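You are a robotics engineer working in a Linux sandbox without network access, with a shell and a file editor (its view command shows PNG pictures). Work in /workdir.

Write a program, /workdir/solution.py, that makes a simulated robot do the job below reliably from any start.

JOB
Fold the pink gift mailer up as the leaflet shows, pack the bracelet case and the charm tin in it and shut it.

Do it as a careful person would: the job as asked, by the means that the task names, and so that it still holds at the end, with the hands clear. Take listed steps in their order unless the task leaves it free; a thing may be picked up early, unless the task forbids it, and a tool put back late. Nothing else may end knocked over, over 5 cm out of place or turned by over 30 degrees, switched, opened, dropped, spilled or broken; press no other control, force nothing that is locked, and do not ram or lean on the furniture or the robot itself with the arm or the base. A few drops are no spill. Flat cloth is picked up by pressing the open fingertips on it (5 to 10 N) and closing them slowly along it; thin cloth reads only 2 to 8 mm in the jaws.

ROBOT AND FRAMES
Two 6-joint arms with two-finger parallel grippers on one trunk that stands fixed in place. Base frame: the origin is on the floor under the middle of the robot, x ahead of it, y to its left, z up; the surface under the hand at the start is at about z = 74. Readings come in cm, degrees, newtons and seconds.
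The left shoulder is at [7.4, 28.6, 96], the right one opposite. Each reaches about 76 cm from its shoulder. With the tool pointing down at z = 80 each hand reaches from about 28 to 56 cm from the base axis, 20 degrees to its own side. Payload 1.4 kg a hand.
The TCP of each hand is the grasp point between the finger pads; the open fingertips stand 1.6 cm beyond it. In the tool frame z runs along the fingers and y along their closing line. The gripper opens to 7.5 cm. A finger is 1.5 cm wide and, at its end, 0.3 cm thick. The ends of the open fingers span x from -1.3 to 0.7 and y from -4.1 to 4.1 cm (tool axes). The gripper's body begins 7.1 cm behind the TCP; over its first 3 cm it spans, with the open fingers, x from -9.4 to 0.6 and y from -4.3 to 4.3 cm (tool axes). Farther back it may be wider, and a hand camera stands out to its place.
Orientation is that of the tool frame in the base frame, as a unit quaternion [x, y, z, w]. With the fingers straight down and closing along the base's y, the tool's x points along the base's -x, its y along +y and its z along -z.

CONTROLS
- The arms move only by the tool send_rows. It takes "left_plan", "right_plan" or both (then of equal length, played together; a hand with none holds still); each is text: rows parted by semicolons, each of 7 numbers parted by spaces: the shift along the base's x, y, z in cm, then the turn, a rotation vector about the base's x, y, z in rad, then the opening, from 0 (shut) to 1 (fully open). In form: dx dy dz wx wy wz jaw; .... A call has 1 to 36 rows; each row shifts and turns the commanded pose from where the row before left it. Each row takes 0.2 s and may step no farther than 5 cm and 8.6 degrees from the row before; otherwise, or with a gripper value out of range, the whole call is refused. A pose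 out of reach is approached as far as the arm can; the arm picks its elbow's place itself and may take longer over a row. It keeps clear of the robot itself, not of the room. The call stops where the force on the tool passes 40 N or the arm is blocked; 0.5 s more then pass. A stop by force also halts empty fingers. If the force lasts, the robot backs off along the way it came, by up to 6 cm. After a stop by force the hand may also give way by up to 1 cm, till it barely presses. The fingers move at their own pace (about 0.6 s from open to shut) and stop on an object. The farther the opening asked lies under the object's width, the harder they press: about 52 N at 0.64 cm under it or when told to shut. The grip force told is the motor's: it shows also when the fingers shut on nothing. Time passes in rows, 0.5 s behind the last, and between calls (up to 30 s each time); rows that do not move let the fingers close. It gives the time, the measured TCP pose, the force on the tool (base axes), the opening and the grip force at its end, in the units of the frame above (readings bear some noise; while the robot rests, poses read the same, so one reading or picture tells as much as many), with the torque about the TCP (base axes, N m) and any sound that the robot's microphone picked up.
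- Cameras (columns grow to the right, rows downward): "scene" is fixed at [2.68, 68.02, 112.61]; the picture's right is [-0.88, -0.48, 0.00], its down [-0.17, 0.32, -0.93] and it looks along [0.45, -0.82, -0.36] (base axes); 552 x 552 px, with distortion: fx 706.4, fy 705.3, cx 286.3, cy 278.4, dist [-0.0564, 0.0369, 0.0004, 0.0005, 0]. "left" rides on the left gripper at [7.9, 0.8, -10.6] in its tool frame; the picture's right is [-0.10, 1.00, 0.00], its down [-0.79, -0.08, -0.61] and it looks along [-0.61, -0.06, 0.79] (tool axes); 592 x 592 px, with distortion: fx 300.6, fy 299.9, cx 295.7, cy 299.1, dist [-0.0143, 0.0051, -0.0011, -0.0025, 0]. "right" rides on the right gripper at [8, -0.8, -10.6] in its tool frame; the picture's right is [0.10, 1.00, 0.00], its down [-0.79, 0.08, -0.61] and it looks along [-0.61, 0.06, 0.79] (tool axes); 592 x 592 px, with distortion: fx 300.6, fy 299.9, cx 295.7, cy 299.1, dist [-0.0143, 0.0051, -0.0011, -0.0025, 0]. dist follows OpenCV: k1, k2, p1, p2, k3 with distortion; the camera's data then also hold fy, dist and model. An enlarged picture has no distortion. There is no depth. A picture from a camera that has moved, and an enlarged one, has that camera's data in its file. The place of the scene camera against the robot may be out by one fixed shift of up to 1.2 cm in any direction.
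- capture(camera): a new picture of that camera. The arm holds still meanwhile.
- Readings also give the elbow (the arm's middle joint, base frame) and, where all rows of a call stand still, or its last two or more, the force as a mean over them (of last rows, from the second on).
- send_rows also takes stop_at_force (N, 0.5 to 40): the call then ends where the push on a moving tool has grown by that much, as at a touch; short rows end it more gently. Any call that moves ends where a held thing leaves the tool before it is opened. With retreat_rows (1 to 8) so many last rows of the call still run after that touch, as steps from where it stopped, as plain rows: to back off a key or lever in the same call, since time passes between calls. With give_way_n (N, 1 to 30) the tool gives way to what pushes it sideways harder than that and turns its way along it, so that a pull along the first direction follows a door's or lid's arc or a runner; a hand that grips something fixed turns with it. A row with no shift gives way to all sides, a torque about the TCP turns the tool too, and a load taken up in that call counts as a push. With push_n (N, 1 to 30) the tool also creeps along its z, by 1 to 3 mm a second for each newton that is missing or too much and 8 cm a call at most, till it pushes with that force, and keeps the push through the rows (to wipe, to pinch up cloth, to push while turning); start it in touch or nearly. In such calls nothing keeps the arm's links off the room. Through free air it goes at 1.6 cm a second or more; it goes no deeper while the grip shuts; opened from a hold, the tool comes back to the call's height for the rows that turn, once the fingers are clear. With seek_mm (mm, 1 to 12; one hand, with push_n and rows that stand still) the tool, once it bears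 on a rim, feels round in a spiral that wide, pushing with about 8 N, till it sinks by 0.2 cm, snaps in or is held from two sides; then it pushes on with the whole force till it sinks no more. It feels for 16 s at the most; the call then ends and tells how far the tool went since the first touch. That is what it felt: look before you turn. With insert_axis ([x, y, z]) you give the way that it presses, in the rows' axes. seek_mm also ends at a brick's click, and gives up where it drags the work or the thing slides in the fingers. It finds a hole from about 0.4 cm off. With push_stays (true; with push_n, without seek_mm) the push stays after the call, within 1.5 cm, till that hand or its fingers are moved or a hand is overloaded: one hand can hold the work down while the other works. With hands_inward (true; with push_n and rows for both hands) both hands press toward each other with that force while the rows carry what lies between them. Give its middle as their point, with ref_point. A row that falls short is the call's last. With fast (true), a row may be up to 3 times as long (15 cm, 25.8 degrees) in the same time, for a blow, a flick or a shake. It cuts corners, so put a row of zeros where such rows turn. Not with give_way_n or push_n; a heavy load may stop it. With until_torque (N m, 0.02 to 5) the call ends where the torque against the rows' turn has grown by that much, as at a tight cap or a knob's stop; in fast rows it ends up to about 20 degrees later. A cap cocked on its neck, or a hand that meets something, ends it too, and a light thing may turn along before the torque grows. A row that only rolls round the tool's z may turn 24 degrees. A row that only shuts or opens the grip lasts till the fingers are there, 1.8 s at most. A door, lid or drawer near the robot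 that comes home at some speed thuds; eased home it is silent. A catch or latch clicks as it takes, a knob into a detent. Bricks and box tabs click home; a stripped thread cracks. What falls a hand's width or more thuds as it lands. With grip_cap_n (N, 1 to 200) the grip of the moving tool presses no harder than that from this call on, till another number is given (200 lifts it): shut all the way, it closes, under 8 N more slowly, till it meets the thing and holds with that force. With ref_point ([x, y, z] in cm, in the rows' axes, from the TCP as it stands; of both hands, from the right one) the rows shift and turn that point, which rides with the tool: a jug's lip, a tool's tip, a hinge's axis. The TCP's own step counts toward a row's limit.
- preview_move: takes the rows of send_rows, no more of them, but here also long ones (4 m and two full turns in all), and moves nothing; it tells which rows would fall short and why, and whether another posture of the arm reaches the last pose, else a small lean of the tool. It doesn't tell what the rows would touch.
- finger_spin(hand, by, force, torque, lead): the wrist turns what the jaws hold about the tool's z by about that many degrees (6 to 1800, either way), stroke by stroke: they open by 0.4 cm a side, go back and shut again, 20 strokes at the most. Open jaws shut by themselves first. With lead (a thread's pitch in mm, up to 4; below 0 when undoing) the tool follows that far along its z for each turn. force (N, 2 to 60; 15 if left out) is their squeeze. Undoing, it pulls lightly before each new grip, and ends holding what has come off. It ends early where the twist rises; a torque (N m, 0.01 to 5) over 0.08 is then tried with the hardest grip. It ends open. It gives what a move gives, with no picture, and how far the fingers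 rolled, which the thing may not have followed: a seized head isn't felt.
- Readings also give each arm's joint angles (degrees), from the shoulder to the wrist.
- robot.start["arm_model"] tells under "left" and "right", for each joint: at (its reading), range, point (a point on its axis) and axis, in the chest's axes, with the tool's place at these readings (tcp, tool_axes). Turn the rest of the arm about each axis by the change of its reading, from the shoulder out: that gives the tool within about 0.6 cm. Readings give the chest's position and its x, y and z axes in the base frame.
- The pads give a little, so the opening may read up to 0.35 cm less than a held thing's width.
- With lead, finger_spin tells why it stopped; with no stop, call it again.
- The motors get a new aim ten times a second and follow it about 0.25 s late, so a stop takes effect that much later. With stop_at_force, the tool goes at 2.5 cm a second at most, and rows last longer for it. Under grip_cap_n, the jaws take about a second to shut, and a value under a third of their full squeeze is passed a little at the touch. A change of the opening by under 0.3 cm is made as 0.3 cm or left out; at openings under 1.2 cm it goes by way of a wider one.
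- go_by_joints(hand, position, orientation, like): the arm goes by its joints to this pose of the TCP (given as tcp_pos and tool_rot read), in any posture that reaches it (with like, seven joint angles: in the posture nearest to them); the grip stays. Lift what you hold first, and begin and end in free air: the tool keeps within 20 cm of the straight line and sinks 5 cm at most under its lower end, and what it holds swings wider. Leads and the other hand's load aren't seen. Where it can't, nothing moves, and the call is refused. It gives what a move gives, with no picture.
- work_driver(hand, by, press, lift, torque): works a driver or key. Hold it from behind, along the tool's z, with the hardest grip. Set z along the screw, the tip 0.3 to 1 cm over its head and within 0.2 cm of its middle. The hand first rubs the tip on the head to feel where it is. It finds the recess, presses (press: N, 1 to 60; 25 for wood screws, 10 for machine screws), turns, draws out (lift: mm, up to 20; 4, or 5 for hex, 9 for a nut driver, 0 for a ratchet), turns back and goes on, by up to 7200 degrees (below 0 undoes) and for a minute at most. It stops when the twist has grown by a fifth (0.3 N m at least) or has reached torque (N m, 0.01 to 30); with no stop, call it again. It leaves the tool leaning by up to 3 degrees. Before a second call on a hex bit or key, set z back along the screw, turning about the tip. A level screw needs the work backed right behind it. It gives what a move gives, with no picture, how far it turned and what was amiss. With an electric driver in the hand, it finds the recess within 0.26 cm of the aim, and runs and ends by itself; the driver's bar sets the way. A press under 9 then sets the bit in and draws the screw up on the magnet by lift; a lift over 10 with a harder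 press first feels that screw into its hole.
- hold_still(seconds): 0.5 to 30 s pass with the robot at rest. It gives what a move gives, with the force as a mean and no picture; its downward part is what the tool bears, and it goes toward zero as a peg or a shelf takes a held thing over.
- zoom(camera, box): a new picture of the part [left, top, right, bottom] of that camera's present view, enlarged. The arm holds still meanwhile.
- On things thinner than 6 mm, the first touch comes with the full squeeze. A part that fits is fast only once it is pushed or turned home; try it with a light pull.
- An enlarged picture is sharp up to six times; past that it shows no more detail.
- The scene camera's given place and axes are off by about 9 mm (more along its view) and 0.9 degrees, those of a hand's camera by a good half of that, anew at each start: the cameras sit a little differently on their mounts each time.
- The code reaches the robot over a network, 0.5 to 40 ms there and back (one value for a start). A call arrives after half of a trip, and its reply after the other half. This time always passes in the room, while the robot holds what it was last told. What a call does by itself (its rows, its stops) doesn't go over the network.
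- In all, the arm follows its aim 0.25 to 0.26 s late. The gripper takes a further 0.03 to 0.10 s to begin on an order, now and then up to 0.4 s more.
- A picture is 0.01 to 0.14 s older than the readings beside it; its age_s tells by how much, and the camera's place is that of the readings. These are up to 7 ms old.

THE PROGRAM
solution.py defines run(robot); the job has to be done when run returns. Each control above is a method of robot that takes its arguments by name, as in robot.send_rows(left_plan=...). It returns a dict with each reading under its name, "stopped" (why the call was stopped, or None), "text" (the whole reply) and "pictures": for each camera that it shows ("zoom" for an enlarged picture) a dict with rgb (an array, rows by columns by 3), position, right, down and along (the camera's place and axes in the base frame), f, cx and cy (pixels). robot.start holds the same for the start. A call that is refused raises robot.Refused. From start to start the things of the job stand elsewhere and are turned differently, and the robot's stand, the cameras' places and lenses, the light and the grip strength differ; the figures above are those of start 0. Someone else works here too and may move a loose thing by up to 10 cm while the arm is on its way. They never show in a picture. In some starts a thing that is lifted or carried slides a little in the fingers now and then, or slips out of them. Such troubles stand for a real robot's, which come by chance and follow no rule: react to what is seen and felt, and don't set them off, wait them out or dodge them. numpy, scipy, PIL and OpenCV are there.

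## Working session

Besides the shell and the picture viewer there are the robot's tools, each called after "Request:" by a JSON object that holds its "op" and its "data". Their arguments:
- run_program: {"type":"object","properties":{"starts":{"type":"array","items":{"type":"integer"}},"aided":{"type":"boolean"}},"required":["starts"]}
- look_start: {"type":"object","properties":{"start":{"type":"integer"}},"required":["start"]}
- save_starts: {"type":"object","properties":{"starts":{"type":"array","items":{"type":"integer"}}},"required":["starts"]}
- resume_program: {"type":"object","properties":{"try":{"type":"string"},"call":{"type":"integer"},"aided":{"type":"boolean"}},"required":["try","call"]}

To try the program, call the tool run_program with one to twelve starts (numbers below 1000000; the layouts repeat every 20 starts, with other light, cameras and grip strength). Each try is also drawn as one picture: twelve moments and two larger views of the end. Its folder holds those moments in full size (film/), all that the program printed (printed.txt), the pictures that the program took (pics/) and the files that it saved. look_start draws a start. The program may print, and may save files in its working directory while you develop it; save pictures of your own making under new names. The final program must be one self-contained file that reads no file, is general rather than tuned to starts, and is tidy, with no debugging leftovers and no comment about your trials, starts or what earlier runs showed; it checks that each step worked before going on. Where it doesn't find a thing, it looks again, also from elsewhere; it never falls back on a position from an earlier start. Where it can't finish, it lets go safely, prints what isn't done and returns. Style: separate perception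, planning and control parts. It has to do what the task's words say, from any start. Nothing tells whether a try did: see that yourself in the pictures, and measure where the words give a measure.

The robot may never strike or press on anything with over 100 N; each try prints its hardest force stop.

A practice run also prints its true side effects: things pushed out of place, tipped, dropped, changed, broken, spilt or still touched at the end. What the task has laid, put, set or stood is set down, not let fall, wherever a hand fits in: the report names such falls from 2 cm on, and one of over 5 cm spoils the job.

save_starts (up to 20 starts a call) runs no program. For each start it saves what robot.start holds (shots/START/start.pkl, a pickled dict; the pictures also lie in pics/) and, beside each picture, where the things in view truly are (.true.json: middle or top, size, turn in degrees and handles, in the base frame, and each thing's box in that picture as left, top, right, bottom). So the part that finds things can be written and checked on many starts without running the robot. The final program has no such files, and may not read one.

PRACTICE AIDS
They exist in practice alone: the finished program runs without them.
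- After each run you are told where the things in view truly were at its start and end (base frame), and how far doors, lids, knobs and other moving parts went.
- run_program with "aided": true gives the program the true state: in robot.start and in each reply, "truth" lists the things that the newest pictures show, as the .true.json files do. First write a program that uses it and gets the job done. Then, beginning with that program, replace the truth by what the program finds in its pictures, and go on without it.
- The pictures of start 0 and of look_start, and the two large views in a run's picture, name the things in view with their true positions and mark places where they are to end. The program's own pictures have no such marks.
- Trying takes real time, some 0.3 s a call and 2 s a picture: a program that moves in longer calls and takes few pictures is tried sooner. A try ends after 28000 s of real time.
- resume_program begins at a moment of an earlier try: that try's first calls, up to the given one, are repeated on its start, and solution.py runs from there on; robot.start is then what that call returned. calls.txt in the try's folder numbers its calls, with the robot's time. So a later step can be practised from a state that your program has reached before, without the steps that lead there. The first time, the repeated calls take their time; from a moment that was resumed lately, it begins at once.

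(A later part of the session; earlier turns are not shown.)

```bash
cd /workdir; cat src/g_job.py src/f_packing.py
```

```text
class Job(Packer):
    """The order of the work: each step is chosen by what the last look showed."""

    def __init__(self, robot):
        super().__init__(robot)
        self.overbend = {}
        self.locked = False

    def bring_mailer(self, hand, places, needs):
        """Slides the mailer square to the robot, to where a hand reaches some places and the stands leave room.

        Each need is a stretch along the mailer's y and how far beyond its middle it must be free there.
        """
        def fault(pose, margin):
            x, y, yaw = pose
            room = max([self.room.edge + 8.5 - x] + [x + free - self.room.depth(y + a, y + b) for a, b, free in needs])
            reached = all(self.control.reaches(hand, self.at(*place, mailer=pose + (shift, 0, 0)))
                          for place in places for shift in {-margin, margin})
            return max(room + margin, 0) + 10 * (not reached) + (abs(yaw) > 4 or not 3.5 < y < 14)

        if fault(self.pose, 0.3) == 0:
            return
        goal = min((vec(x, y, 0) for x in np.arange(30, 44, 0.5) for y in (6, 8, 10, 12)),
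                   key=lambda pose: 10 * fault(pose, 1.4) + abs(pose[0] - 38.5) + 0.5 * pose[1])
        for _ in range(3):
            if fault(self.pose, 0.3) <= fault(goal, 0.9):
                break
            self.clear_way(goal)
            self.slide_mailer(goal)
            self.look("left", -3)

    def bring_side(self, side):
        places = [((side * 11.5, 4, 0.5), -90, 4.5, 90 - side * 90, JAW, (0, 0, -28)), ((side * 15.9, 5.5, 0.6), -90, 22, 90 + 5 * side)]
        self.bring_mailer("left", places, [(-13, 25, 17 if side > 0 else 13.8), (-28, -13, 13.6)])

    def bring_wing(self, side):
        places = [((side * 10.3, -22, 0.5), 90, 4.5, 90 - side * 90, JAW, (0, 0, -28)), ((side * 15, -23.5, 0.6), 90, 32, -90)]
        self.bring_mailer("right", places, [(-30, -15, 15.3 if side > 0 else 11), (-13, 13, 12)])

    def bring_ear(self, side, end):
        places = [((side * 11.4, end * y, z), -end * 90, 38, end * 90) for y, z in ((12, 2.5), (12, 9))]
        self.bring_mailer(HANDS[::end][0], places, [(-13, 25, 13.3), (-28, -13, 13.1)])

    def bring_lid(self):
        places = [((0, -29, 2.3), 0, 90 - self.angle("flap"), -90), ((0, -22, 15.5), 0, 46 - self.angle("flap"), -90)]
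        self.bring_mailer("right", places, [(-33, 13, 11)])

    def bend_for(self, hinge, rest, most):
        """How far to bend a crease for it to rest at an angle; farther each time it has come back short."""
        if hinge in self.overbend:
            self.overbend[hinge] += np.clip((rest - self.angle(hinge)) / 0.657, 3, 8) * (self.angle(hinge) > rest - 20)
        return int(min(self.overbend.setdefault(hinge, 10 + rest / 0.657), most))

    def set_out(self):
        self.survey()
        self.bring_side(1)
        self.calibrate()

    def lift_inner(self):
        self.park("right")
        self.lift_edge("left", Crease(0, INNER_Y, 90, 5.47), 0)
        self.look("left", 6, {"inner": (0, 24)})

    def fold_side(self, side):
        hinge = SIDES[side] + " side"
        self.bring_side(side)
        if self.angle(hinge) < 5:
            self.park("right")
            self.lift_edge("left", Crease(side * SIDE_X, 4, 90 - side * 90, 5.73), -90)
            self.look("left", 0, {hinge: (0, 24)}, side)
        if self.angle(hinge) >= 5:
            self.come_over("left", self.at((side * 15, 6, 3), -90, 22, 90, 0))
            self.hold_down("right", 0, -6, 70, 25, -100)
            self.fold_over("left", Crease(side * SIDE_X, 5.5, 90 - side * 90, 5.73), -90, 22, 90 + 5 * side,
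                           min(self.angle(hinge), 55), 137)
            self.look("left", 0, {hinge: (0, 100)}, side)

    def fold_ear(self, side, end):
        hinge = f"{SIDES[side]} {'front' if end > 0 else 'back'} ear"
        sweeper, holder = HANDS[::end]
        self.bring_ear(side, end)
        start, stop = max(self.angle(hinge) - 12, 0), self.bend_for(hinge, 87 if end > 0 else 92, 162)
        self.come_over(sweeper, self.at((side * 11, end * 13, 9), -end * 90, 35, end * 90, 0))
        if self.locked:
            self.pinch_front()
        else:
            self.grip_side(holder, side, -end * 4.5)
        self.sweep_ear(sweeper, side, end, start, stop)
        self.rise(sweeper)
        self.let_go(holder)
        self.look(sweeper, end * 4, {hinge: (0, 120), SIDES[side] + " side": (66, 96)}, side)

    def fold_front(self):
        clicks = self.control.clicks
        self.roll_front()
        if self.control.clicks == clicks:
            self.press_tabs()
        self.control.grip("left", 2.5, rows=4)
        self.let_go("left", 6)
        self.locked = self.control.clicks > clicks
        for hinge, angle in zip(("front", "roll", "inner"), (90, 90, 90) if self.locked else (52, 45, 62)):
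            self.estimate.expect(hinge, angle, 1 if self.locked else 5)
        for name in SIDES.values():
            self.estimate.expect(name + " side", 89 if self.locked else 81, 2)
            self.estimate.expect(name + " front ear", 90 if self.locked else 86, 2)
        self.look("right", -3, {name + " back ear": (50, 110) for name in SIDES.values()})

    def fold_wing(self, side):
        hinge = SIDES[side] + " wing"
        self.bring_wing(side)
        if self.angle(hinge) < 5:
            self.park("left")
            self.lift_edge("right", Crease(side * WING_X, -22, 90 - side * 90, 4.9), 90)
            self.look("right", -18, {hinge: (0, 24)}, side)
        if self.angle(hinge) >= 5:
            self.come_over("right", self.at((side * 14, -23.5, 3), 90, 32, -90, 0))
            self.hold_down("left", 0, -14.5, -90, 36, 90, 18)
            self.fold_over("right", Crease(side * WING_X, -23.5, 90 - side * 90, 4.9), 90, 32, -90,
                           min(self.angle(hinge), 55), self.bend_for(hinge, 93, 165))
            self.look("right", -18, {hinge: (0, 120)}, side)

    def fold_flap(self):
        crease = Crease(0, FLAP_Y, -90, 4.78)
        if self.angle("flap") < 5:
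            self.park("left")
            self.lift_edge("right", crease, 0)
            self.look("right", -24, {"flap": (0, 24)})
        if self.angle("flap") >= 5:
            self.come_over("right", self.at((0, -33, 3), 0, 25, -90, 0))
            self.hold_down("left", 0, -14.5, -90, 36, 90, 18)
            self.fold_over("right", crease, 0, 25, -90, min(self.angle("flap"), 55), self.bend_for("flap", 65, 130))
            self.look("right", -24, {"flap": (0, 100)})
            self.bring_lid()

    def shut(self):
        self.park("right")
        self.pinch_front()
        if self.angle("back") + self.angle("lid") < 8:
            self.lift_lid()
            self.look("right", -22, {"back": (0, 24), "lid": (-4, 20), "flap": (40, 84)}, alone=False)
        self.raise_back()
        self.close_lid()
        for hinge in ("back", "lid", "flap", "far wing", "near wing"):
            self.estimate.expect(hinge, 90, 3)
        self.look("left", 0)

    def next_step(self):
        """The first step of the leaflet that is not done, as its name and how to do it; None at the end."""
        if self.room is None:
            return "lay out the blank", self.set_out
        if not self.locked and self.angle("inner") < 4:
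            return "lift the inner wall", self.lift_inner
        for side, name in SIDES.items():
            if self.angle(name + " side") < 72:
                return f"fold the {name} side", lambda: self.fold_side(side)
        for end, word, least in ((1, "front", 81), (-1, "back", 89 if self.locked else 70)):
            for side, name in SIDES.items():
                if self.angle(f"{name} {word} ear") < least:
                    return f"fold the {name} {word} ear", lambda: self.fold_ear(side, end)
        if not self.locked:
            return "roll the front wall", self.fold_front
        for side, name in SIDES.items():
            if self.angle(name + " wing") < 88:
                return f"fold the {name} wing", lambda: self.fold_wing(side)
        if self.angle("flap") < 54:
            return "fold the flap", self.fold_flap
        for thing in THINGS:
            if not self.packed(thing):
                return f"pack the {thing.name}", lambda: self.pack(thing)
        if self.angle("back") + self.angle("lid") < 172:
            return "shut the lid", self.shut
        return None


class Packer(Folder):
    """Sliding things and the mailer about on the table, and packing."""

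    def in_mailer(self, points, mailer=None):
        """Places on the table in the mailer's axes."""
        x, y, yaw = self.pose if mailer is None else mailer
        return (np.asarray(points) - (x, y)) @ turn(EZ, yaw)[:2, :2]

    def shoulder_bearing(self, hand, place):
        dx, dy = self.control.arms[hand].points[0][:2] - place
        return np.degrees(np.arctan2(dy, dx))

    def obstacles(self, besides):
        """Points on all that a hand has to keep clear of while it handles one thing."""
        card = surface_points(self.estimate.frames(), 0.5)
        others = [np.c_[thing.corners(*seen), np.full(len(thing.outline), TABLE + thing.height)]
                  for thing, seen in self.sightings.items() if thing is not besides]
        return np.vstack([card[card[:, 2] > TABLE + 0.8], self.room.stand_points(), *others])

    def first_possible(self, hand, choices, obstacles):
        """The first of (choice, stations) whose stations are all within reach and clear."""
        for choice, stations in choices:
            if all(not touches(station, obstacles) and self.control.reaches(hand, station) for station in stations):
                return choice
        return None

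    def base_height(self, place):
        """The height of what a thing lies on."""
        card = surface_points(self.estimate.frames(), 0.5)
        return CARD * (np.linalg.norm(card - (*place, TABLE), axis=1).min() < 1.0)

    def find_thing(self, thing):
        """Looks at a thing from close by; where it has gone, looks about for it."""
        hand = thing.hand
        self.park(OTHER[hand])
        self.rise(hand)
        for _ in range(3):
            if thing in self.sightings:
                place = self.sightings[thing][0]
                bearing = self.shoulder_bearing(hand, place)
                for swerve in (0, -OWN[hand] * 50):
                    views = [on_table((*place, 1), bearing + 180 + swerve, lean, bearing, JAW, ref=SIGHT) for lean in range(0, 60, 8)]
                    view = self.first_possible(hand, [(view, [view]) for view in views], self.obstacles(thing))
                    if view and self.note_things([self.picture_from(hand, view)], [thing]):
                        if np.linalg.norm(self.sightings[thing][0] - place) < 4:
                            return self.sightings[thing]
                        break
                else:
                    del self.sightings[thing]
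            else:
                self.note_things(self.pictures_of_table(), [thing])
        raise Trouble(f"the {thing.name} is not to be seen")

    def slide_thing(self, thing, goal):
        """Draws a thing over the table with a fingertip on its top."""
        hand, (place, _) = thing.hand, self.sightings[thing]
        bearing, top = self.shoulder_bearing(hand, place), thing.height + self.base_height(place)
        ahead = 0.3 * thing.width / 2 * unit(goal - place)

        def press(spot, height, grip, push=(0, 0, 0)):
            return on_table((*spot + ahead, top + height), *grip, bearing, 0, push)

        grips = [(bearing + 180, lean) for lean in (0, 10, 20, 30)] + [(bearing + OWN[hand] * 90, lean) for lean in (0, 20, 38, 46, 54)]
        grip = self.first_possible(hand, [(grip, [press(spot, height, grip) for spot in (place, goal) for height in (-1, 5)])
                                          for grip in grips], self.obstacles(thing))
        if grip is None:
            raise Trouble(f"the {thing.name} is out of reach")
        self.come_over(hand, press(place, 5, grip), max(self.travel_height(), TABLE + 7))
        self.control.move(hand, press(place, 1.5, grip), grip_cap_n=200)
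        lift = self.control.bear_down(hand, press(place, 0, grip, (0, 0, -12)), 0.9)
        shares = np.linspace(0, 1, 2 + int(np.linalg.norm(goal - place) / 2))[1:]
        drag = (*4 * unit(goal - place), -12)
        self.control.press_along(hand, [press(place + share * (goal - place), 0, grip, drag) for share in shares], lift, chunk=2)
        self.control.move(hand, press(goal, 0.8, grip), press(goal, 5, grip), step=1)
        self.sightings[thing] = (goal, self.sightings[thing][1])

    def in_the_way(self, thing, place, goal):
        """Whether a thing would meet the mailer on its way to a pose, or the hands that work at its ends there."""
        card = surface_points(panel_frames(np.eye(4), self.estimate.angles), 1.0)[:, :2]
        swept = min(np.linalg.norm(card - self.in_mailer(place, self.pose + share * (goal - self.pose)), axis=1).min()
                    - (2.5 if share > 0.5 else 5 * share) for share in np.linspace(0.1, 1, 10))
        u, v = self.in_mailer(place, goal)
        return swept < thing.radius or (abs(u) < 5 + thing.radius and -37 - thing.radius < v < 24 + thing.radius)

    def clear_way(self, goal):
        for thing in THINGS:
            for _ in range(3):
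                if thing not in self.sightings or not self.in_the_way(thing, self.sightings[thing][0], goal):
                    break
                place = spot = self.find_thing(thing)[0]
                outward = vec(0, np.sign(place[1] - goal[1] + 6))
                while self.in_the_way(thing, spot, goal):
                    spot = spot + outward
                if spot is not place:
                    self.slide_thing(thing, spot + 2 * outward)
                    self.find_thing(thing)

    def slide_mailer(self, goal):
        """Draws the mailer over the table with both open fingertips on its floor."""
        start, control = self.pose, self.control
        way = goal - start + (0, 0, np.clip(goal[2] - start[2], -1.5, 1.5))

        def press(share, height, grip, force=0):
            heading, lean = grip
            station = self.at((0, 0, CARD + height), heading, lean, heading + 180, JAW, mailer=start + share * way)
            return Station(station.pose, JAW, force * vec(*0.55 * unit(way[:2]) * (share > 0), -1))

        grips = [(heading, lean) for lean in (10, 18, 26) for heading in (-60, -80, -40)]
        grip = self.first_possible("left", [(grip, [press(share, height, grip) for share in (0, 1) for height in (-1, 7)])
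                                            for grip in grips], self.room.stand_points())
        if grip is None:
            raise Trouble("the mailer is out of reach")
        self.park("right")
        self.come_over("left", press(0, 4, grip), max(self.travel_height(), TABLE + 5))
        control.move("left", press(0, 1.6, grip))
        lift = control.bear_down("left", press(0, 0, grip, 16), 1.0)
        count = 2 + int(max(np.abs(way) / (1.5, 1.5, 4)))
        control.press_along("left", [press(share, 0, grip, 16) for share in np.linspace(0, 1, count)[1:]], lift)
        control.move("left", press(1, 1, grip), press(1, 4, grip), step=1)
        self.estimate.place(goal, 1.5, 5)

    def holds(self, thing):
        return abs(self.control.opening(thing.hand) - thing.width + 0.15) < 0.6

    def packed(self, thing):
        """Whether a thing lies within the tray, clear of where the wings and the flap go."""
        if thing not in self.sightings:
            return False
        u, v = self.in_mailer(thing.corners(*self.sightings[thing])).T
        return np.abs(u).max() < 7.3 and np.abs(v + 0.2).max() < 5.8

    def room_for(self, thing):
        """The best place for a thing in the tray (mailer axes)."""
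        if thing is CASE or not self.packed(CASE):
            return vec(2.8, -0.2) if thing is CASE else vec(-3.7, -0.2)
        case = self.in_mailer(CASE.corners(*self.sightings[CASE])).astype(np.float32)
        spots = [(u, v) for u in np.arange(-4.2, 4.3, 0.6) for v in np.arange(-2.6, 2.3, 0.6)]
        return vec(*max(spots, key=lambda s: min(-cv2.pointPolygonTest(case, s, True), 3.8) - 0.05 * np.hypot(*s)))

    def plan_carry(self, thing):
        """Heading of the pick, lean, and heading of the put; None if the thing cannot be taken where it lies."""
        hand, (place, yaw), spot = thing.hand, self.sightings[thing], self.room_for(thing)
        facing = self.shoulder_bearing(hand, place) + 180
        if thing is CASE:
            picks, puts, leans = (facing + wrap(yaw - facing, 180), facing + wrap(yaw - facing, 180) + 180), (90,), (22, 28, 14, 5)
        else:
            picks, puts, leans = facing + vec(0, -30, 30, -60, 60, -90), (0, -90, -45, 45), (12, 22, 0)
        low = 0.6 + self.base_height(place)
        return self.first_possible(hand, (
            ((pick, lean, put), [on_table((*place, z), pick, lean, pick + 180, JAW) for z in (low, 9)]
             + [self.at((*spot, z), put, lean, put + 180, thing.width + 0.8) for z in (0.9, 9)])
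            for lean in leans for pick in picks for put in puts), self.obstacles(thing))

    def take(self, thing, heading, lean):
        """Grips a thing low by its sides; says whether that worked."""
        hand, control, (place, yaw) = thing.hand, self.control, self.sightings[thing]
        self.come_over(hand, on_table((*place, 9), heading, lean, heading + 180, JAW), max(self.travel_height(), TABLE + 9))
        control.move(hand, on_table((*place, 5.5), heading, lean, heading + 180, JAW), grip_cap_n=200)
        if self.note_things([control.picture(hand)], [thing]):
            if np.linalg.norm(self.sightings[thing][0] - place) > 1.5:
                return False
            heading += wrap(self.sightings[thing][1] - yaw, 180) * (thing is CASE)
            place = self.sightings[thing][0]
        low = on_table((*place, 0.4 + 0.01 * lean + self.base_height(place)), heading, lean, heading + 180, JAW)
        control.move(hand, low.shifted(2.5 * EZ))
        control.settle(hand, low.shifted(2.5 * EZ), tries=1, within=0.3)
        control.move(hand, control.station[hand].shifted(-2.5 * EZ), step=1)
        if carry(control.pose(hand), TIP)[2] < low.point[2] + 0.9:
            control.settle(hand, low)
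            control.grip(hand, 0)
        if not self.holds(thing):
            self.let_go(hand, JAW)
        return self.holds(thing)

    def pack(self, thing):
        """Carries a thing into the tray, or first draws it to where it can be taken."""
        hand, control = thing.hand, self.control
        place, _ = self.find_thing(thing)
        if self.packed(thing):
            return
        plan = self.plan_carry(thing)
        if plan is None:
            handy = vec(max(36, self.room.edge + 8), OWN[hand] * np.clip(abs(place[1]), 38, 44))
            self.slide_thing(thing, place + np.clip(handy - place, -16, 16))
            return
        pick, lean, put = plan
        if not self.take(thing, pick, lean):
            return

        def over(z, jaw=0.0):
            return self.at((*spot, z), put, lean, put + 180, jaw)

        spot, now = self.room_for(thing), control.station[hand]
        control.move(hand, now.shifted((TABLE + 8.8 - now.point[2]) * EZ), step=2)
        if self.holds(thing):
            control.swing(**{hand: over(8.8)})
        if self.holds(thing):
            control.settle(hand, over(8.8))
            control.move(hand, control.station[hand].shifted(-6.3 * EZ), step=2)
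        if self.holds(thing):
            control.move(hand, over(0.75 + 0.01 * lean), step=0.6)
            control.settle(hand, over(0.75 + 0.01 * lean))
            self.sightings[thing] = (over(0).point[:2], self.pose[2] + put)
        control.grip(hand, thing.width + 0.8, rows=4)
        self.rise(hand)
        self.look(hand, 0)
        self.find_thing(thing)
```

```bash
cd /workdir; cat src/c_perception.py; cat dev/brief.sh dev/last.sh
```

```text
# =============================================================================
# Perception
# =============================================================================

class Picture:
    """A hand camera's picture with its lens and the arm's readings."""

    def __init__(self, data, hand, joints, tool, opening):
        self.rgb = data["rgb"]
        self.hand, self.joints, self.tool, self.opening = hand, joints, tool, opening
        self.focal = vec(data["f"], data.get("fy", data["f"]))
        self.centre = vec(data["cx"], data["cy"])
        self.dist = np.array(data.get("dist", np.zeros(5)), float)
        self.pose = frame(square_up(np.array([data["right"], data["down"], data["along"]]).T),
                          data["position"])
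        self.size = vec(self.rgb.shape[1], self.rgb.shape[0])

    def project(self, pose, points):
        local = carry(invert(pose), points)
        flat = local[..., :2] / np.maximum(local[..., 2:], 0.5)
        x, y = np.clip(flat[..., 0], -2, 2), np.clip(flat[..., 1], -2, 2)
        k1, k2, p1, p2, k3 = self.dist
        r = x * x + y * y
        gain = 1 + r * (k1 + r * (k2 + r * k3))
        bent = np.stack([x * gain + 2 * p1 * x * y + p2 * (r + 2 * x * x),
                         y * gain + p1 * (r + 2 * y * y) + 2 * p2 * x * y], -1)
        return np.where(local[..., 2:] > 0.5, bent * self.focal + self.centre, -1e4)

    def on_plane(self, pose, pixels, height):
        """Where the rays through pixels meet a level plane."""
        lens = np.array([[self.focal[0], 0, self.centre[0]], [0, self.focal[1], self.centre[1]], [0, 0, 1]])
        flat = cv2.undistortPoints(np.array(pixels, float).reshape(-1, 1, 2), lens, self.dist)[:, 0]
        rays = np.c_[flat, np.ones(len(flat))] @ pose[:3, :3].T
        return pose[:3, 3] + rays * ((height - pose[2, 3]) / np.minimum(rays[:, 2:], -1e-3))

    def inside(self, pixels, border=0):
        return ((pixels >= border) & (pixels <= self.size - 1 - border)).all(-1)

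    @cached_property
    def contrast(self):
        return Contrast(self)

    def gripper_mask(self):
        """True where the hand's own fingers and body may hide the view."""
        mask, mount = np.zeros(self.rgb.shape[:2], np.uint8), invert(self.tool) @ self.pose
        for s in (1, -1):
            hull = self.project(mount, FINGER_HULL * (1, s, 1) + (0, s * self.opening / 2, 0))
            cv2.fillConvexPoly(mask, cv2.convexHull(hull.astype(np.int32)), 1)
        mask[int(0.7 * len(mask)):] = 1
        return cv2.dilate(mask, np.ones((15, 15))) > 0

    def top_view(self, pose, image, grid, fill=0.0):
        """An image of this picture's size, read off at a grid of places."""
        pixels = self.project(pose, grid).astype(np.float32)
        return cv2.remap(image.astype(np.float32), pixels[..., 0], pixels[..., 1], cv2.INTER_LINEAR,
                         borderValue=(fill,) * 4)


def sample(image, pixels):
    return map_coordinates(image, [pixels[..., 1], pixels[..., 0]], order=1, mode="nearest")


def level_grid(centre, half, cell, height):
    """Places on a level square; rows go along x and columns along y."""
    steps = cell * np.arange(-round(half / cell), round(half / cell) + 1)
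    x, y = np.meshgrid(centre[0] + steps, centre[1] + steps, indexing="ij")
    return np.dstack([x, y, np.full(x.shape, height)])


def channels(rgb, blur=1.0):
    return cv2.split(cv2.GaussianBlur(rgb.astype(np.float32), (0, 0), blur))


def card_or_wood(rgb):
    """1 where a picture shows pink, -1 where it shows wood colours, 0 elsewhere."""
    r, g, b = channels(rgb)
    pink = (r - g > 0.08 * r + 8) & (b - g > -0.03 * r)
    wood = (r - b > 0.15 * r + 8) & (g - b > 0.07 * r + 2)
    return pink.astype(np.float32) - wood


FINGER_HULL = np.array([(0.75, -0.1, 1.7), (-0.5, -0.1, 1.7), (0.75, 0.4, 1.7), (-0.5, 0.4, 1.7),
                        (0.8, 3.4, -7.1), (0.8, -0.1, -7.1), (-9.4, 3.4, -7.1), (-9.4, -0.1, -7.1)])
FINGER_MARK = vec(0.6, 0.1, 1.37)


def find_fingertip(picture, near):
    """The pixel of the dark fingertip that reaches up to about this pixel."""
    scale = picture.focal[0] / 300
    corner = np.maximum(near - scale * vec(36, 32), 0).astype(int)
    end = (near + scale * vec(36, 48)).astype(int)
    grey = picture.rgb[corner[1]:end[1], corner[0]:end[0]].max(2).astype(np.float32)
    grey = cv2.GaussianBlur(grey, (0, 0), 0.4 * scale)
    dark, light = np.percentile(grey[-int(10 * scale):], 15), np.percentile(grey[:int(14 * scale)], 30)
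    count, labels, stats, _ = cv2.connectedComponentsWithStats((grey < (dark + light) / 2).astype(np.uint8))
    rooted = [i for i in range(1, count) if stats[i, 1] + stats[i, 3] == len(grey) and stats[i, 1] > 0]
    if not rooted or light - dark < 35:
        return None
    rows, columns = np.nonzero(labels == max(rooted, key=lambda i: stats[i, 4]))
    top = rows < rows.min() + 5 * scale
    if np.ptp(columns[top]) > 14 * scale:
        return None
    return corner + vec(columns[top].mean(), rows[top].mean())


# ---- How the mailer looks ------------------------------------------------------

NAMES = list(PANELS)
MAP_CELL, MAP_CORNER = 0.05, vec(-19, -37)


def draw_panel_map():
    """The flat blank as a raster of panel numbers, -1 beside it."""
    raster = np.zeros((1240, 760), np.uint8)
    for number, panel in enumerate(PANELS.values()):
        rings = [np.round((ring - MAP_CORNER) / MAP_CELL).astype(np.int32) for ring in [panel.outline] + panel.holes]
        cv2.fillPoly(raster, rings, number + 1)
    return raster.astype(int) - 1


PANEL_MAP = draw_panel_map()


def panel_at(points):
    cells = np.clip(np.round((points[..., :2] - MAP_CORNER) / MAP_CELL), 0, vec(*PANEL_MAP.shape[::-1]) - 1).astype(int)
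    return PANEL_MAP[cells[..., 1], cells[..., 0]]


def surface_points(frames, spacing):
    """Points all over the panels."""
    spots = level_grid((0, -6), 30, spacing, 0.0).reshape(-1, 3)
    number = panel_at(spots)
    return np.vstack([carry(frames[name], spots[number == k]) for k, name in enumerate(NAMES)])


def edge_samples(spacing=0.4):
    """Points along each panel's outline: panel, neighbouring panel, place and outward normal."""
    found = []
    for number, panel in enumerate(PANELS.values()):
        for ring in [panel.outline] + panel.holes:
            for a, b in zip(ring, np.roll(ring, -1, 0)):
                along = unit(vec(*(b - a), 0))
                for s in np.arange(0.3, np.linalg.norm(b - a) - 0.25, spacing):
                    found.append((number, vec(*a, 0) + along * s, np.cross(along, EZ)))
    numbers, points, normals = map(np.array, zip(*found))
    return numbers, panel_at(points + 0.08 * normals), points, normals


EDGE_PANEL, EDGE_NEIGHBOUR, EDGE_POINT, EDGE_NORMAL = edge_samples()
RIDES_ON = {hinge: np.array([hinge in hinge_chain(name) for name in NAMES]) for hinge in HINGES}


def first_hit(frames, eye, points):
    """How far beyond each point the ray from the eye first meets card (below zero: before it)."""
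    rays, nearest = unit(points - eye), np.full(len(points), np.inf)
    for number, name in enumerate(NAMES):
        start, local = carry(invert(frames[name]), eye), rays @ frames[name][:3, :3]
        for face in (CARD / 2, -CARD / 2):
            way = (face - start[2]) / np.where(np.abs(local[:, 2]) < 1e-6, 1e-6, local[:, 2])
            met = (way > 0) & (panel_at(start + way[:, None] * local) == number)
            nearest[met] = np.minimum(nearest, way)[met]
    return nearest - np.linalg.norm(points - eye, axis=1)


class Outline:
    """The edges of the mailer that a camera sees: against the table (open) or against more card."""

    def __init__(self, picture, camera, frames, wanted=None):
        chosen = np.ones(len(EDGE_PANEL), bool) if wanted is None else wanted[EDGE_PANEL]
        poses = np.array([frames[name] for name in NAMES])
        panel, neighbour = EDGE_PANEL[chosen], EDGE_NEIGHBOUR[chosen]
        rotation, eye = poses[panel, :3, :3], camera[:3, 3]
        points = np.einsum("nij,nj->ni", rotation, EDGE_POINT[chosen]) + poses[panel, :3, 3]
        out, face = np.einsum("nij,nj->ni", rotation, EDGE_NORMAL[chosen]), rotation[:, :, 2]
        across = unit(np.cross(np.cross(face, out), points - eye))
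        across *= np.sign((across * out).sum(1))[:, None]
        points = points + CARD / 2 * face * np.sign((across * face).sum(1))[:, None]
        behind = first_hit(frames, eye, points + 0.25 * across)
        folded = (face * poses[neighbour, :3, 2]).sum(1) < 0.8
        pixels = picture.project(camera, points)
        keep = (((neighbour < 0) | folded) & (behind > np.where(neighbour < 0, -0.1, 0.8))
                & (first_hit(frames, eye, points - 0.05 * across) > -0.7)
                & (points[:, 2] > TABLE - 0.1) & picture.inside(pixels, 4))
        along = unit(picture.project(camera, points + 0.05 * np.cross(face, out)) - pixels)
        normals = along[:, ::-1] * (1, -1)
        normals *= np.sign(((picture.project(camera, points + 0.05 * across) - pixels) * normals).sum(1))[:, None]
        self.panel, self.points, self.open = panel[keep], points[keep], np.isinf(behind[keep])
        self.pixels, self.normals = pixels[keep], normals[keep]


class Contrast:
    """Measures how strongly a picture changes across edges."""

    def __init__(self, picture):
        r, g, b = channels(picture.rgb, 0.7)
        self.pink, self.shade = r + b - 2 * g, 100 * np.log(r + 2 * g + b + 60)
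        self.colour = card_or_wood(picture.rgb)
        foreign = cv2.morphologyEx((self.colour == 0).astype(np.uint8), cv2.MORPH_OPEN, np.ones((6, 6)))
        self.hidden = (picture.gripper_mask() | (cv2.dilate(foreign, np.ones((7, 7))) > 0)).astype(np.float32)

    def across(self, outline, reach):
        """For each edge point: offsets along its normal, and the contrast at each."""
        steps = np.arange(-reach - 0.5, reach + 0.6, 0.5)
        places = outline.pixels[:, None] + steps[None, :, None] * outline.normals[:, None]
        pink, shade = sample(self.pink, places), sample(self.shade, places)
        contrast = np.where(outline.open[:, None], pink[:, :-2] - pink[:, 2:], 2.5 * np.abs(shade[:, :-2] - shade[:, 2:]))
        return steps[1:-1], contrast * (sample(self.hidden, places[:, 1:-1]) < 0.5)

    def nearest(self, outline, reach):
        """For each edge point: the offset of the strongest edge within reach, and whether there is one."""
        steps, contrast = self.across(outline, reach)
        best = np.clip(contrast.argmax(1), 1, len(steps) - 2)
        a, b, c = (contrast[np.arange(len(best)), best + k] for k in (-1, 0, 1))
        offset = steps[best] + 0.5 * np.clip(0.5 * (a - c) / (a - 2 * b + c - 1e-6), -1, 1)
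        return offset, (b > 12) & (b >= np.maximum(a, c)) & (np.minimum(a, c) > 0)


def search_mailer(views, angles, centre, reach, yaws, cell=0.5):
    """The place and yaw at which the mailer best covers the pink in (picture, camera) views."""
    spots = level_grid((0, -6), 30, 1.5, 0.0).reshape(-1, 3)
    card = surface_points(panel_frames(np.eye(4), angles), 1.5)
    distance = np.linalg.norm(spots[:, None, :2] - card[None, :, :2], axis=2).min(1)
    points = np.vstack([card, spots[(distance > 1.4) & (distance < 4)]])
    signs = np.where(np.arange(len(points)) < len(card), 1, -1)
    levels, size, margin = np.round(points[:, 2] / 1.5) * 1.5, 2 * round(reach / cell) + 1, 42
    colours = [card_or_wood(picture.rgb) * ~picture.gripper_mask() for picture, _ in views]
    maps = {level: sum(picture.top_view(camera, colour, level_grid(centre, reach + margin, cell, TABLE + level))
                       for (picture, camera), colour in zip(views, colours)) for level in set(levels)}
    best = (-np.inf,)
    for yaw in yaws:
        cells = np.round((points @ turn(EZ, yaw).T + margin) / cell).astype(int)
        score = sum(sign * maps[level][i:i + size, k:k + size] for sign, level, (i, k, _) in zip(signs, levels, cells))
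        i, k = np.unravel_index(score.argmax(), score.shape)
        best = max(best, (score[i, k], centre[0] + cell * (i - size // 2), centre[1] + cell * (k - size // 2), yaw))
    return best[1:]


# ---- The table and the loose things ----------------------------------------------

class Room:
    """How far the table is free: from its near edge to the stands behind."""

    CELL = 0.25

    def __init__(self, views, mailer):
        grid = level_grid((42, 0), 44, self.CELL, TABLE)
        self.x, self.y = grid[:, 0, 0], grid[0, :, 1]
        seen, table, steps = [], [], []
        for picture, camera in views:
            r, g, b = channels(picture.rgb)
            green = cv2.dilate((g > r + 12).astype(np.uint8), np.ones((21, 21))) > 0
            clear = picture.top_view(camera, ~(picture.gripper_mask() | green), grid) > 0.99
            colours = np.log(picture.top_view(camera, picture.rgb, grid) + 20)
            step = np.linalg.norm(np.roll(colours, 1, 0) - np.roll(colours, -2, 0), axis=2)
            plain = picture.top_view(camera, card_or_wood(picture.rgb), grid)
            seen.append(clear)
            table.append(clear & (np.abs(plain) > 0.5))
            steps.append(np.minimum(step, 0.4) * clear)
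        count = np.sum(seen, 0)
        blocked = (count > 0) & ~np.any(table, 0) & (self.x > mailer[0])[:, None]
        blocked = cv2.morphologyEx(blocked.astype(np.uint8), cv2.MORPH_OPEN, np.ones((3, 5)))
        self.stands = np.where(blocked.any(0), self.x[blocked.argmax(0)], self.x[-1])
        lines = np.sum(steps, 0) / np.maximum(count, 1)
        self.edge = self.find_edge(lines, count > 0, mailer)

    def find_edge(self, lines, seen, mailer):
        """The farthest long straight line between the robot and the mailer's middle."""
        rows, columns = np.arange(len(self.x))[:, None], np.arange(len(self.y))
        strength = np.zeros(len(self.x))
        for slope in np.arange(-0.15, 0.151, 0.005):
            along = np.clip(rows + np.round(slope * self.y / self.CELL).astype(int), 0, len(self.x) - 1)
            strength = np.maximum(strength, (lines[along, columns] ** 0.5).sum(1) / np.maximum(seen[along, columns].sum(1), 150))
        strength[(self.x > mailer[0] - 8) | (self.x < 10)] = 0
        return self.x[strength > 0.85 * strength.max()].max()

    def stand_points(self):
        """Points that fill the room which the stands may take up."""
        return np.array([(x + 0.12 * z + back, y, TABLE + z) for x, y in zip(self.stands[::6], self.y[::6])
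                         for z in range(0, 28, 3) for back in range(0, 18, 3)])

    def depth(self, y_from, y_to):
        """The nearest x that a stand reaches within a stretch of y."""
        return self.stands[(self.y >= y_from) & (self.y <= y_to)].min()


class Thing:
    """A flat thing that is known by its outline and by the colour of its upper part."""

    def __init__(self, name, hand, outline, coloured, tint, levels):
        self.name, self.hand, self.outline, self.tint, self.levels = name, hand, np.array(outline), tint, levels
        self.coloured, self.height = coloured, coloured[1]
        self.radius, self.width = np.linalg.norm(self.outline, axis=1).max(), np.ptp(self.outline[:, 1])

    def corners(self, place, yaw):
        return self.outline @ turn(EZ, yaw)[:2, :2].T + place

    def shadow(self, place, yaw, eye):
        """The coloured part's outline as seen from an eye, on the plane through its middle."""
        middle, flat = TABLE + np.mean(self.coloured), self.corners(place, yaw)
        rings = [eye[:2] + (flat - eye[:2]) * (eye[2] - middle) / (eye[2] - TABLE - z) for z in self.coloured]
        return cv2.convexHull(np.vstack(rings).astype(np.float32))

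    def find(self, picture, camera):
        """The best sighting in a picture: how well it fits (0 to 1), its place and its yaw."""
        tint, plain = self.tint(*channels(picture.rgb, 0.8)), card_or_wood(picture.rgb) != 0
        hidden, best = picture.gripper_mask(), (0.0, None, 0.0)
        for level in self.levels:
            mask = cv2.morphologyEx((tint > level).astype(np.uint8), cv2.MORPH_CLOSE, np.ones((3, 3)))
            mask = cv2.morphologyEx(mask, cv2.MORPH_OPEN, np.ones((5, 5)))
            for contour in cv2.findContours(mask, cv2.RETR_EXTERNAL, cv2.CHAIN_APPROX_NONE)[0]:
                if len(contour) < 50:
                    continue
                blob = picture.on_plane(camera, contour, TABLE + np.mean(self.coloured))[:, :2].astype(np.float32)
                hull = cv2.convexHull(blob)
                place, (length, width), yaw = cv2.minAreaRect(hull)
                if not 1.4 * self.radius < max(length, width) < 3 * self.radius or np.linalg.norm(place) > 90:
                    continue
                yaw = wrap(yaw + 90 * (width > length), 180)
                shadow = self.shadow(place, yaw, camera[:3, 3])
                shared = cv2.intersectConvexConvex(hull, shadow)[0] * cv2.contourArea(blob) / cv2.contourArea(hull)
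                around = 1.45 * contour[:, 0] - 0.45 * contour[:, 0].mean(0)
                on_table = sample((plain | hidden).astype(np.float32), around).mean()
                fit = shared / (cv2.contourArea(hull) + cv2.contourArea(shadow) - shared) * min(on_table / 0.7, 1)
                if fit > best[0]:
                    best = (fit, vec(*place), yaw)
        return best


CASE = Thing("bracelet case", "right", [(4.2, 2.7), (-4.2, 2.7), (-4.2, -2.7), (4.2, -2.7)], (0.4, 1.8),
             lambda r, g, b: (r - g) / (r + 10) * (b - g > -0.06 * r), np.arange(0.2, 0.75, 0.06))
TIN = Thing("charm tin", "left", [(2.5 * cos(a), 2.5 * sin(a)) for a in range(0, 360, 15)], (0.9, 1.7),
            lambda r, g, b: (g - r) / (g + 10), (0.0, 0.06, 0.15, 0.3))
THINGS = (CASE, TIN)


# ---- The belief ----------------------------------------------------------------

WIDE_TO_FINE = (40, 40, 30, 20, 12, 8, 5, 4, 3, 3)      # how far edges are sought, pixels


class Estimate:
    """Gaussian belief over the arms' errors, the mailer's pose and its hinge angles."""

    ARM_SPREAD = np.r_[[0.5, 0.7, 1.0, 2.5, 2.5, 2.5],      # joint offsets
                       [0.0, 0.04, 0.06, 0.35, 0.35, 0.3],   # sag per N m
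                       [0.9, 0.9, 0.5, 0.6, 0.6, 0.5],       # place of the shoulder
                       [0.45, 0.45, 0.45, 0.4, 0.4, 0.4]]    # place of the camera
    ARM_MEAN = np.r_[np.zeros(6), [0.0, 0.04, 0.03, 0.6, 0.8, 0.3], np.zeros(12)]
    ARM = {"left": slice(0, 24), "right": slice(24, 48)}
    POSE, ANGLES, JITTER = slice(48, 51), slice(51, 65), slice(65, 71)

    def __init__(self, arms):
        self.arms = arms
        self.mean = np.r_[self.ARM_MEAN, self.ARM_MEAN, [40, 0, 0], np.zeros(14 + 6)]
        spread = np.r_[self.ARM_SPREAD, self.ARM_SPREAD, [5, 5, 10], np.full(14, 0.1), np.ones(6)]
        self.cov = np.diag(spread ** 2 + 1e-8)

    # ---- what the belief says

    @property
    def floor(self):
        x, y, yaw = self.mean[self.POSE]
        return frame(turn(EZ, yaw), (x, y, TABLE + CARD / 2))

    @property
    def angles(self):
        return dict(zip(HINGES, self.mean[self.ANGLES]))

    def frames(self):
        return panel_frames(self.floor, self.angles)

    def index(self, hinge):
        return self.ANGLES.start + HINGES.index(hinge)

    def spread(self, hinge):
        return np.sqrt(self.cov[self.index(hinge), self.index(hinge)])

    def sag(self, hand):
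        """How far each link bends beyond its motor, degrees per N m."""
        return np.maximum(self.mean[self.ARM[hand]][6:12], 0)

    def arm_errors(self, hand, joints, errors=None):
        """The joints' offsets and the shoulder's displacement at these joint angles."""
        errors = self.mean[self.ARM[hand]] if errors is None else errors
        arm = self.arms[hand]
        return (errors[:6] + errors[6:12] * arm.gravity(joints),
                small_frame(errors[12:15], errors[15:18], arm.points[0]))

    def correction(self, hand, joints, errors=None):
        """Takes a pose that rides on the hand from where it is read to where it is."""
        offsets, shoulder = self.arm_errors(hand, joints, errors)
        arm = self.arms[hand]
        return shoulder @ arm.chain(joints + offsets)[0] @ invert(arm.chain(joints)[0])

    def camera(self, picture, state=None):
        state = self.mean if state is None else state
        errors, jitter = state[self.ARM[picture.hand]], state[self.JITTER]
        return (self.correction(picture.hand, picture.joints, errors) @ picture.tool
                @ small_frame(jitter[:3], jitter[3:], vec(-4.3, 0, -12))
                @ self.mounted(picture, errors))

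    @staticmethod
    def mounted(picture, errors):
        """The camera's pose in its tool's frame."""
        return invert(picture.tool) @ picture.pose @ small_frame(errors[18:21], errors[21:24])

    # ---- changing it

    def reset(self, index, value, spread):
        self.mean[index] = value
        self.cov[index, :] = self.cov[:, index] = 0
        self.cov[index, index] = spread ** 2

    def expect(self, hinge, angle, spread):
        self.reset(self.index(hinge), angle, spread)

    def loosen(self, shift, yaw):
        """The mailer may have slid by about this much."""
        self.cov[self.POSE, self.POSE] += np.diag(vec(shift, shift, yaw) ** 2)

    def slacken(self, hinge, spread):
        self.cov[self.index(hinge), self.index(hinge)] += spread ** 2

    def place(self, pose, shift, yaw):
        """The mailer lies about here."""
        for index, value, spread in zip(np.r_[self.POSE], pose, (shift, shift, yaw)):
            self.reset(index, value, spread)

    def see_fingertips(self, picture):
        """Ties the camera's mount to the fingertips that it shows."""
        part = self.ARM[picture.hand]
        marks = np.array([FINGER_MARK * (1, s, 1) + (0, s * picture.opening / 2, 0) for s in (1, -1)])
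        found = [find_fingertip(picture, p) for p in picture.project(self.mounted(picture, self.mean[part]), marks)]
        if any(f is None for f in found):
            return False

        def pixels(state):
            return picture.project(self.mounted(picture, state[part]), marks).ravel()

        state = self.mean.copy()
        for _ in range(4):
            slope = np.array([(pixels(state + 1e-3 * e) - pixels(state)) / 1e-3 for e in np.eye(len(state))]).T
            miss = np.ravel(found) - pixels(state) + slope @ (state - self.mean)
            variance = slope @ self.cov @ slope.T + np.eye(4) * (0.4 * picture.focal[0] / 300) ** 2
            gain = self.cov @ slope.T @ np.linalg.inv(variance)
            state = self.mean + gain @ miss
        if miss @ np.linalg.solve(variance, miss) > 25:
            return False
        self.mean, self.cov = state, self.cov - gain @ slope @ self.cov
        return True

    def camera_slopes(self, picture):
        """How the camera shifts and turns (base axes, cm and rad) with each number of the state."""
        base = self.camera(picture)
        slopes = np.zeros((6, len(self.mean)))
        for i in np.r_[self.ARM[picture.hand], self.JITTER]:
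            state = self.mean.copy()
            state[i] += 1e-3
            moved = self.camera(picture, state)
            slopes[:, i] = np.r_[moved[:3, 3] - base[:3, 3], turn_vector(moved[:3, :3] @ base[:3, :3].T)] / 1e-3
        return slopes

    def edge_slopes(self, picture, camera, camera_slopes, frames, outline):
        """How far each edge point moves along its picture normal with each number of the state."""
        points = outline.points
        pull = np.stack([((picture.project(camera, points + 1e-3 * e) - outline.pixels) * outline.normals).sum(1) / 1e-3
                         for e in np.eye(3)], 1)
        slopes = -np.c_[pull, np.cross(points - camera[:3, 3], pull)] @ camera_slopes
        slopes[:, self.POSE] = np.c_[pull[:, :2], np.radians(np.cross(points - frames["floor"][:3, 3], pull)[:, 2])]
        for hinge in HINGES:
            pivot, axis = carry(frames[hinge], PANELS[hinge].pivot), frames[hinge][:3, :3] @ PANELS[hinge].axis
            slopes[:, self.index(hinge)] = RIDES_ON[hinge][outline.panel] * np.radians(np.cross(points - pivot, pull) @ axis)
        return slopes

    def fit_edges(self, picture, reaches, wanted=None):
        """Draws the belief onto the edges in a picture; returns how many fit, and how many should."""
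        for i, spread in zip(np.r_[self.JITTER], [0.04] * 3 + [0.15] * 3):
            self.reset(i, 0.0, spread)
        prior, information = self.mean.copy(), np.linalg.inv(self.cov)
        camera_slopes = self.camera_slopes(picture)
        for reach in reaches:
            camera, frames = self.camera(picture), self.frames()
            outline = Outline(picture, camera, frames, wanted)
            offset, good = picture.contrast.nearest(outline, reach)
            good &= outline.open | (reach <= 4)
            slopes = self.edge_slopes(picture, camera, camera_slopes, frames, outline)
            start, scale = self.mean.copy(), np.where(outline.open, max(reach / 4, 0.7), 1.2)
            for _ in range(4):
                miss = offset - slopes @ (self.mean - start)
                weight = 0.2 * good / (scale ** 2 + miss ** 2)
                self.cov = np.linalg.inv(information + slopes.T @ (slopes * weight[:, None]))
                self.mean = self.mean + self.cov @ (slopes.T @ (weight * miss) - information @ (self.mean - prior))
        clear = outline.open & (sample(picture.contrast.hidden, outline.pixels) < 0.5)
        return vec((clear & good & (np.abs(miss) < 1.5)).sum(), clear.sum())

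    def views(self, pictures):
        state = self.mean.copy()
        state[self.JITTER] = 0
        return [(picture, self.camera(picture, state)) for picture in pictures]

    def fit_pose(self, pictures, wanted=None):
        """Finds the mailer by the wanted panels' edges, near where it was or else farther off."""
        mean, cov = self.mean.copy(), self.cov.copy()
        for afresh in (False, True) if cov[self.POSE, self.POSE].max() < 90 else (True,):
            if afresh:
                x, y, yaw = mean[self.POSE]
                self.place(search_mailer(self.views(pictures), self.angles, (x, y), 24, yaw + np.arange(-45, 46, 3)), 3, 4)
            fitting, visible = sum(self.fit_edges(picture, WIDE_TO_FINE, wanted) for picture in pictures)
            if fitting > max(0.7 * visible, 30):
                return True
            self.mean, self.cov = mean.copy(), cov.copy()
        return False

    def sweep(self, views, hinge, low, high, wanted):
        """The angle of a hinge at which the wanted panels' edges show best."""
        def score(angle):
            frames, total = panel_frames(self.floor, {**self.angles, hinge: angle}), 0.0
            for picture, camera in views:
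                outline = Outline(picture, camera, frames, wanted)
                clear = sample(picture.contrast.hidden, outline.pixels) < 0.5
                total += (clear * (np.minimum(picture.contrast.across(outline, 1)[1].max(1), 40) - 12)).sum()
            return total

        return max(np.arange(low, high + 1, 2.0), key=score)

    def track(self, pictures, changed):
        """Finds the mailer and its changed hinges, each within a range; says whether the pictures bear that out."""
        def riding(hinges):
            return np.any([np.zeros(len(NAMES), bool)] + [RIDES_ON[hinge] for hinge in hinges], 0)

        unknown = [hinge for hinge in HINGES if hinge in changed]
        if not self.fit_pose(pictures, ~riding(unknown)):
            return False
        views = self.views(pictures)
        for k, hinge in enumerate(unknown):
            wanted = riding([hinge]) & ~riding(unknown[k + 1:])
            self.expect(hinge, self.sweep(views, hinge, *changed[hinge], wanted), 3)
        for picture in pictures if unknown else ():
            self.fit_edges(picture, (4, 3, 3), riding(unknown))
        return True
#!/bin/bash
# compact log: drops travel lines and all but the last line of repeated source lines
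cd /workdir; d=${1:-$(ls -d runs/* | tail -1)}; echo $d
grep -v "picture_from\|park:\|rise:\|come_over" $d/log.txt | awk -v keep="${KEEP:-zzz}" '{if($2==p && $0 !~ keep && $0 ~ /\| $/){l=$0; next} if(l)print l; l=""; p=$2; print}' | cut -c1-170; tail -3 $d/printed.txt
#!/bin/bash
cd /workdir; d=$(ls -d runs/* | sort -t/ -k2 -n | tail -1); echo $d; tail -${1:-60} $d/log.txt; tail -8 $d/printed.txt | cut -c1-300
```

Request:
{"op": "resume_program", "data": {"try": "055_start14", "call": 366, "aided": true}}

```text
start 14: the program ran to its end; ended at 727 s after 35 calls; force stops 0; side effects: gift mailer front is still touched; gift mailer roll is still touched; gift mailer inner is still touched; picture: runs/056_start14/film.png
truly, at the start (base frame, cm): pink gift mailer middle [38.2, 3.9, 74.1], turned 177.0 degrees; bracelet case middle [41.8, -40.7, 74.9], turned 24.0 degrees; pink gift mailer inside top [38.2, 3.7, 74.3], turned 177.0 degrees; charm tin middle [38.3, 33.7, 74.8], turned -66.0 degrees; pink gift mailer wall top middle [38.8, 17.6, 74.1], turned to -0.0 degrees (shut 90.0, open 0.0); pink gift mailer front wall middle [38.7, 14.4, 74.1], turned to -0.0 degrees (shut 90.0, open 0.0); pink gift mailer inner wall middle [38.9, 20.7, 74.1], turned to -0.0 degrees (shut 90.0, open 0.0); pink gift mailer right front ear middle [27.2, 14.6, 74.1], turned to -0.0 degrees (shut 90.0, open 0.0); pink gift mailer left front ear middle [50.1, 13.6, 74.1], turned to -0.0 degrees (shut 90.0, open 0.0); pink gift mailer right lid wing middle [26.8, -16.5, 74.1], turned to 0.0 degrees (shut 90.0, open 0.0); pink gift mailer right side middle [26.7, 4.4, 74.1], turned to -0.0 degrees (shut 90.0, open 0.0); pink gift mailer lid middle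 [37.2, -16.6, 74.1], turned to 0.0 degrees (shut 90.0, open 0.0); pink gift mailer right back ear middle [26.2, -5.9, 74.1], turned to 0.0 degrees (shut 90.0, open 0.0); pink gift mailer back wall middle [37.7, -6.7, 74.1], turned to -0.0 degrees (shut 90.0, open 0.0); pink gift mailer lid flap middle [36.8, -26.2, 74.1], turned to 0.0 degrees (shut 90.0, open 0.0); pink gift mailer left side middle [49.7, 3.3, 74.1], turned to -0.0 degrees (shut 90.0, open 0.0)
truly, at the end (base frame, cm): pink gift mailer middle [39.9, 7.3, 74.2], turned 179.0 degrees; bracelet case middle [41.8, -40.7, 74.9], turned 24.0 degrees; pink gift mailer inside top [39.9, 7.1, 74.3], turned 179.0 degrees; charm tin middle [38.5, 36.4, 74.8], turned -66.0 degrees; pink gift mailer inner wall middle [40.1, 14.3, 77.2], turned to 106.4 degrees (shut 90.0, open 0.0); pink gift mailer front wall middle [40.1, 14.9, 77.0], turned to 89.8 degrees (shut 90.0, open 0.0); pink gift mailer wall top middle [40.1, 14.6, 79.9], turned to 73.8 degrees (shut 90.0, open 0.0); pink gift mailer right front ear middle [34.3, 14.7, 77.0], turned to 89.6 degrees (shut 90.0, open 0.0); pink gift mailer left front ear middle [45.9, 14.5, 77.1], turned to 89.6 degrees (shut 90.0, open 0.0); pink gift mailer right side middle [31.2, 7.5, 77.0], turned to 89.8 degrees (shut 90.0, open 0.0); pink gift mailer left side middle [48.6, 7.1, 77.0], turned to 88.5 degrees (shut 90.0, open 0.0); pink gift mailer right back ear middle [34.0, 0.0, 77.1], turned to 89.3 degrees (shut 90.0, open 0.0); pink gift mailer left back ear middle [45.5, -0.4, 77.1], turned to 85.0 degrees (shut 90.0, open 0.0); pink gift mailer back wall middle [39.7, -3.3, 74.2], turned to -0.4 degrees (shut 90.0, open 0.0); pink gift mailer lid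 middle [39.5, -13.3, 74.2], turned to 0.1 degrees (shut 90.0, open 0.0); pink gift mailer right lid wing middle [29.1, -13.4, 74.2], turned to 0.3 degrees (shut 90.0, open 0.0)
truly, parts that move: pink gift mailer wall top turns from 90 (shut) to 0 (open) degrees: -0 at the start, -0 to 73.8 on the way, 73.8 at the end; pink gift mailer front wall turns from 90 (shut) to 0 (open) degrees: -0 at the start, -0.1 to 91.3 on the way, 89.8 at the end; pink gift mailer inner wall turns from 90 (shut) to 0 (open) degrees: -0 at the start, -0 to 121.1 on the way, 106.4 at the end; pink gift mailer right front ear turns from 90 (shut) to 0 (open) degrees: -0 at the start, -12.8 to 157.5 on the way, 89.6 at the end; pink gift mailer left front ear turns from 90 (shut) to 0 (open) degrees: -0 at the start, -8 to 153.1 on the way, 89.6 at the end; pink gift mailer right lid wing turns from 90 (shut) to 0 (open) degrees: 0 at the start, 0 to 0.4 on the way, 0.3 at the end; pink gift mailer right side turns from 90 (shut) to 0 (open) degrees: -0 at the start, -0.1 to 140.9 on the way, 89.8 at the end; pink gift mailer lid turns from 90 (shut) to 0 (open) degrees: 0 at the start, -0.3 to 0.1 on the way, 0.1 at the end
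```

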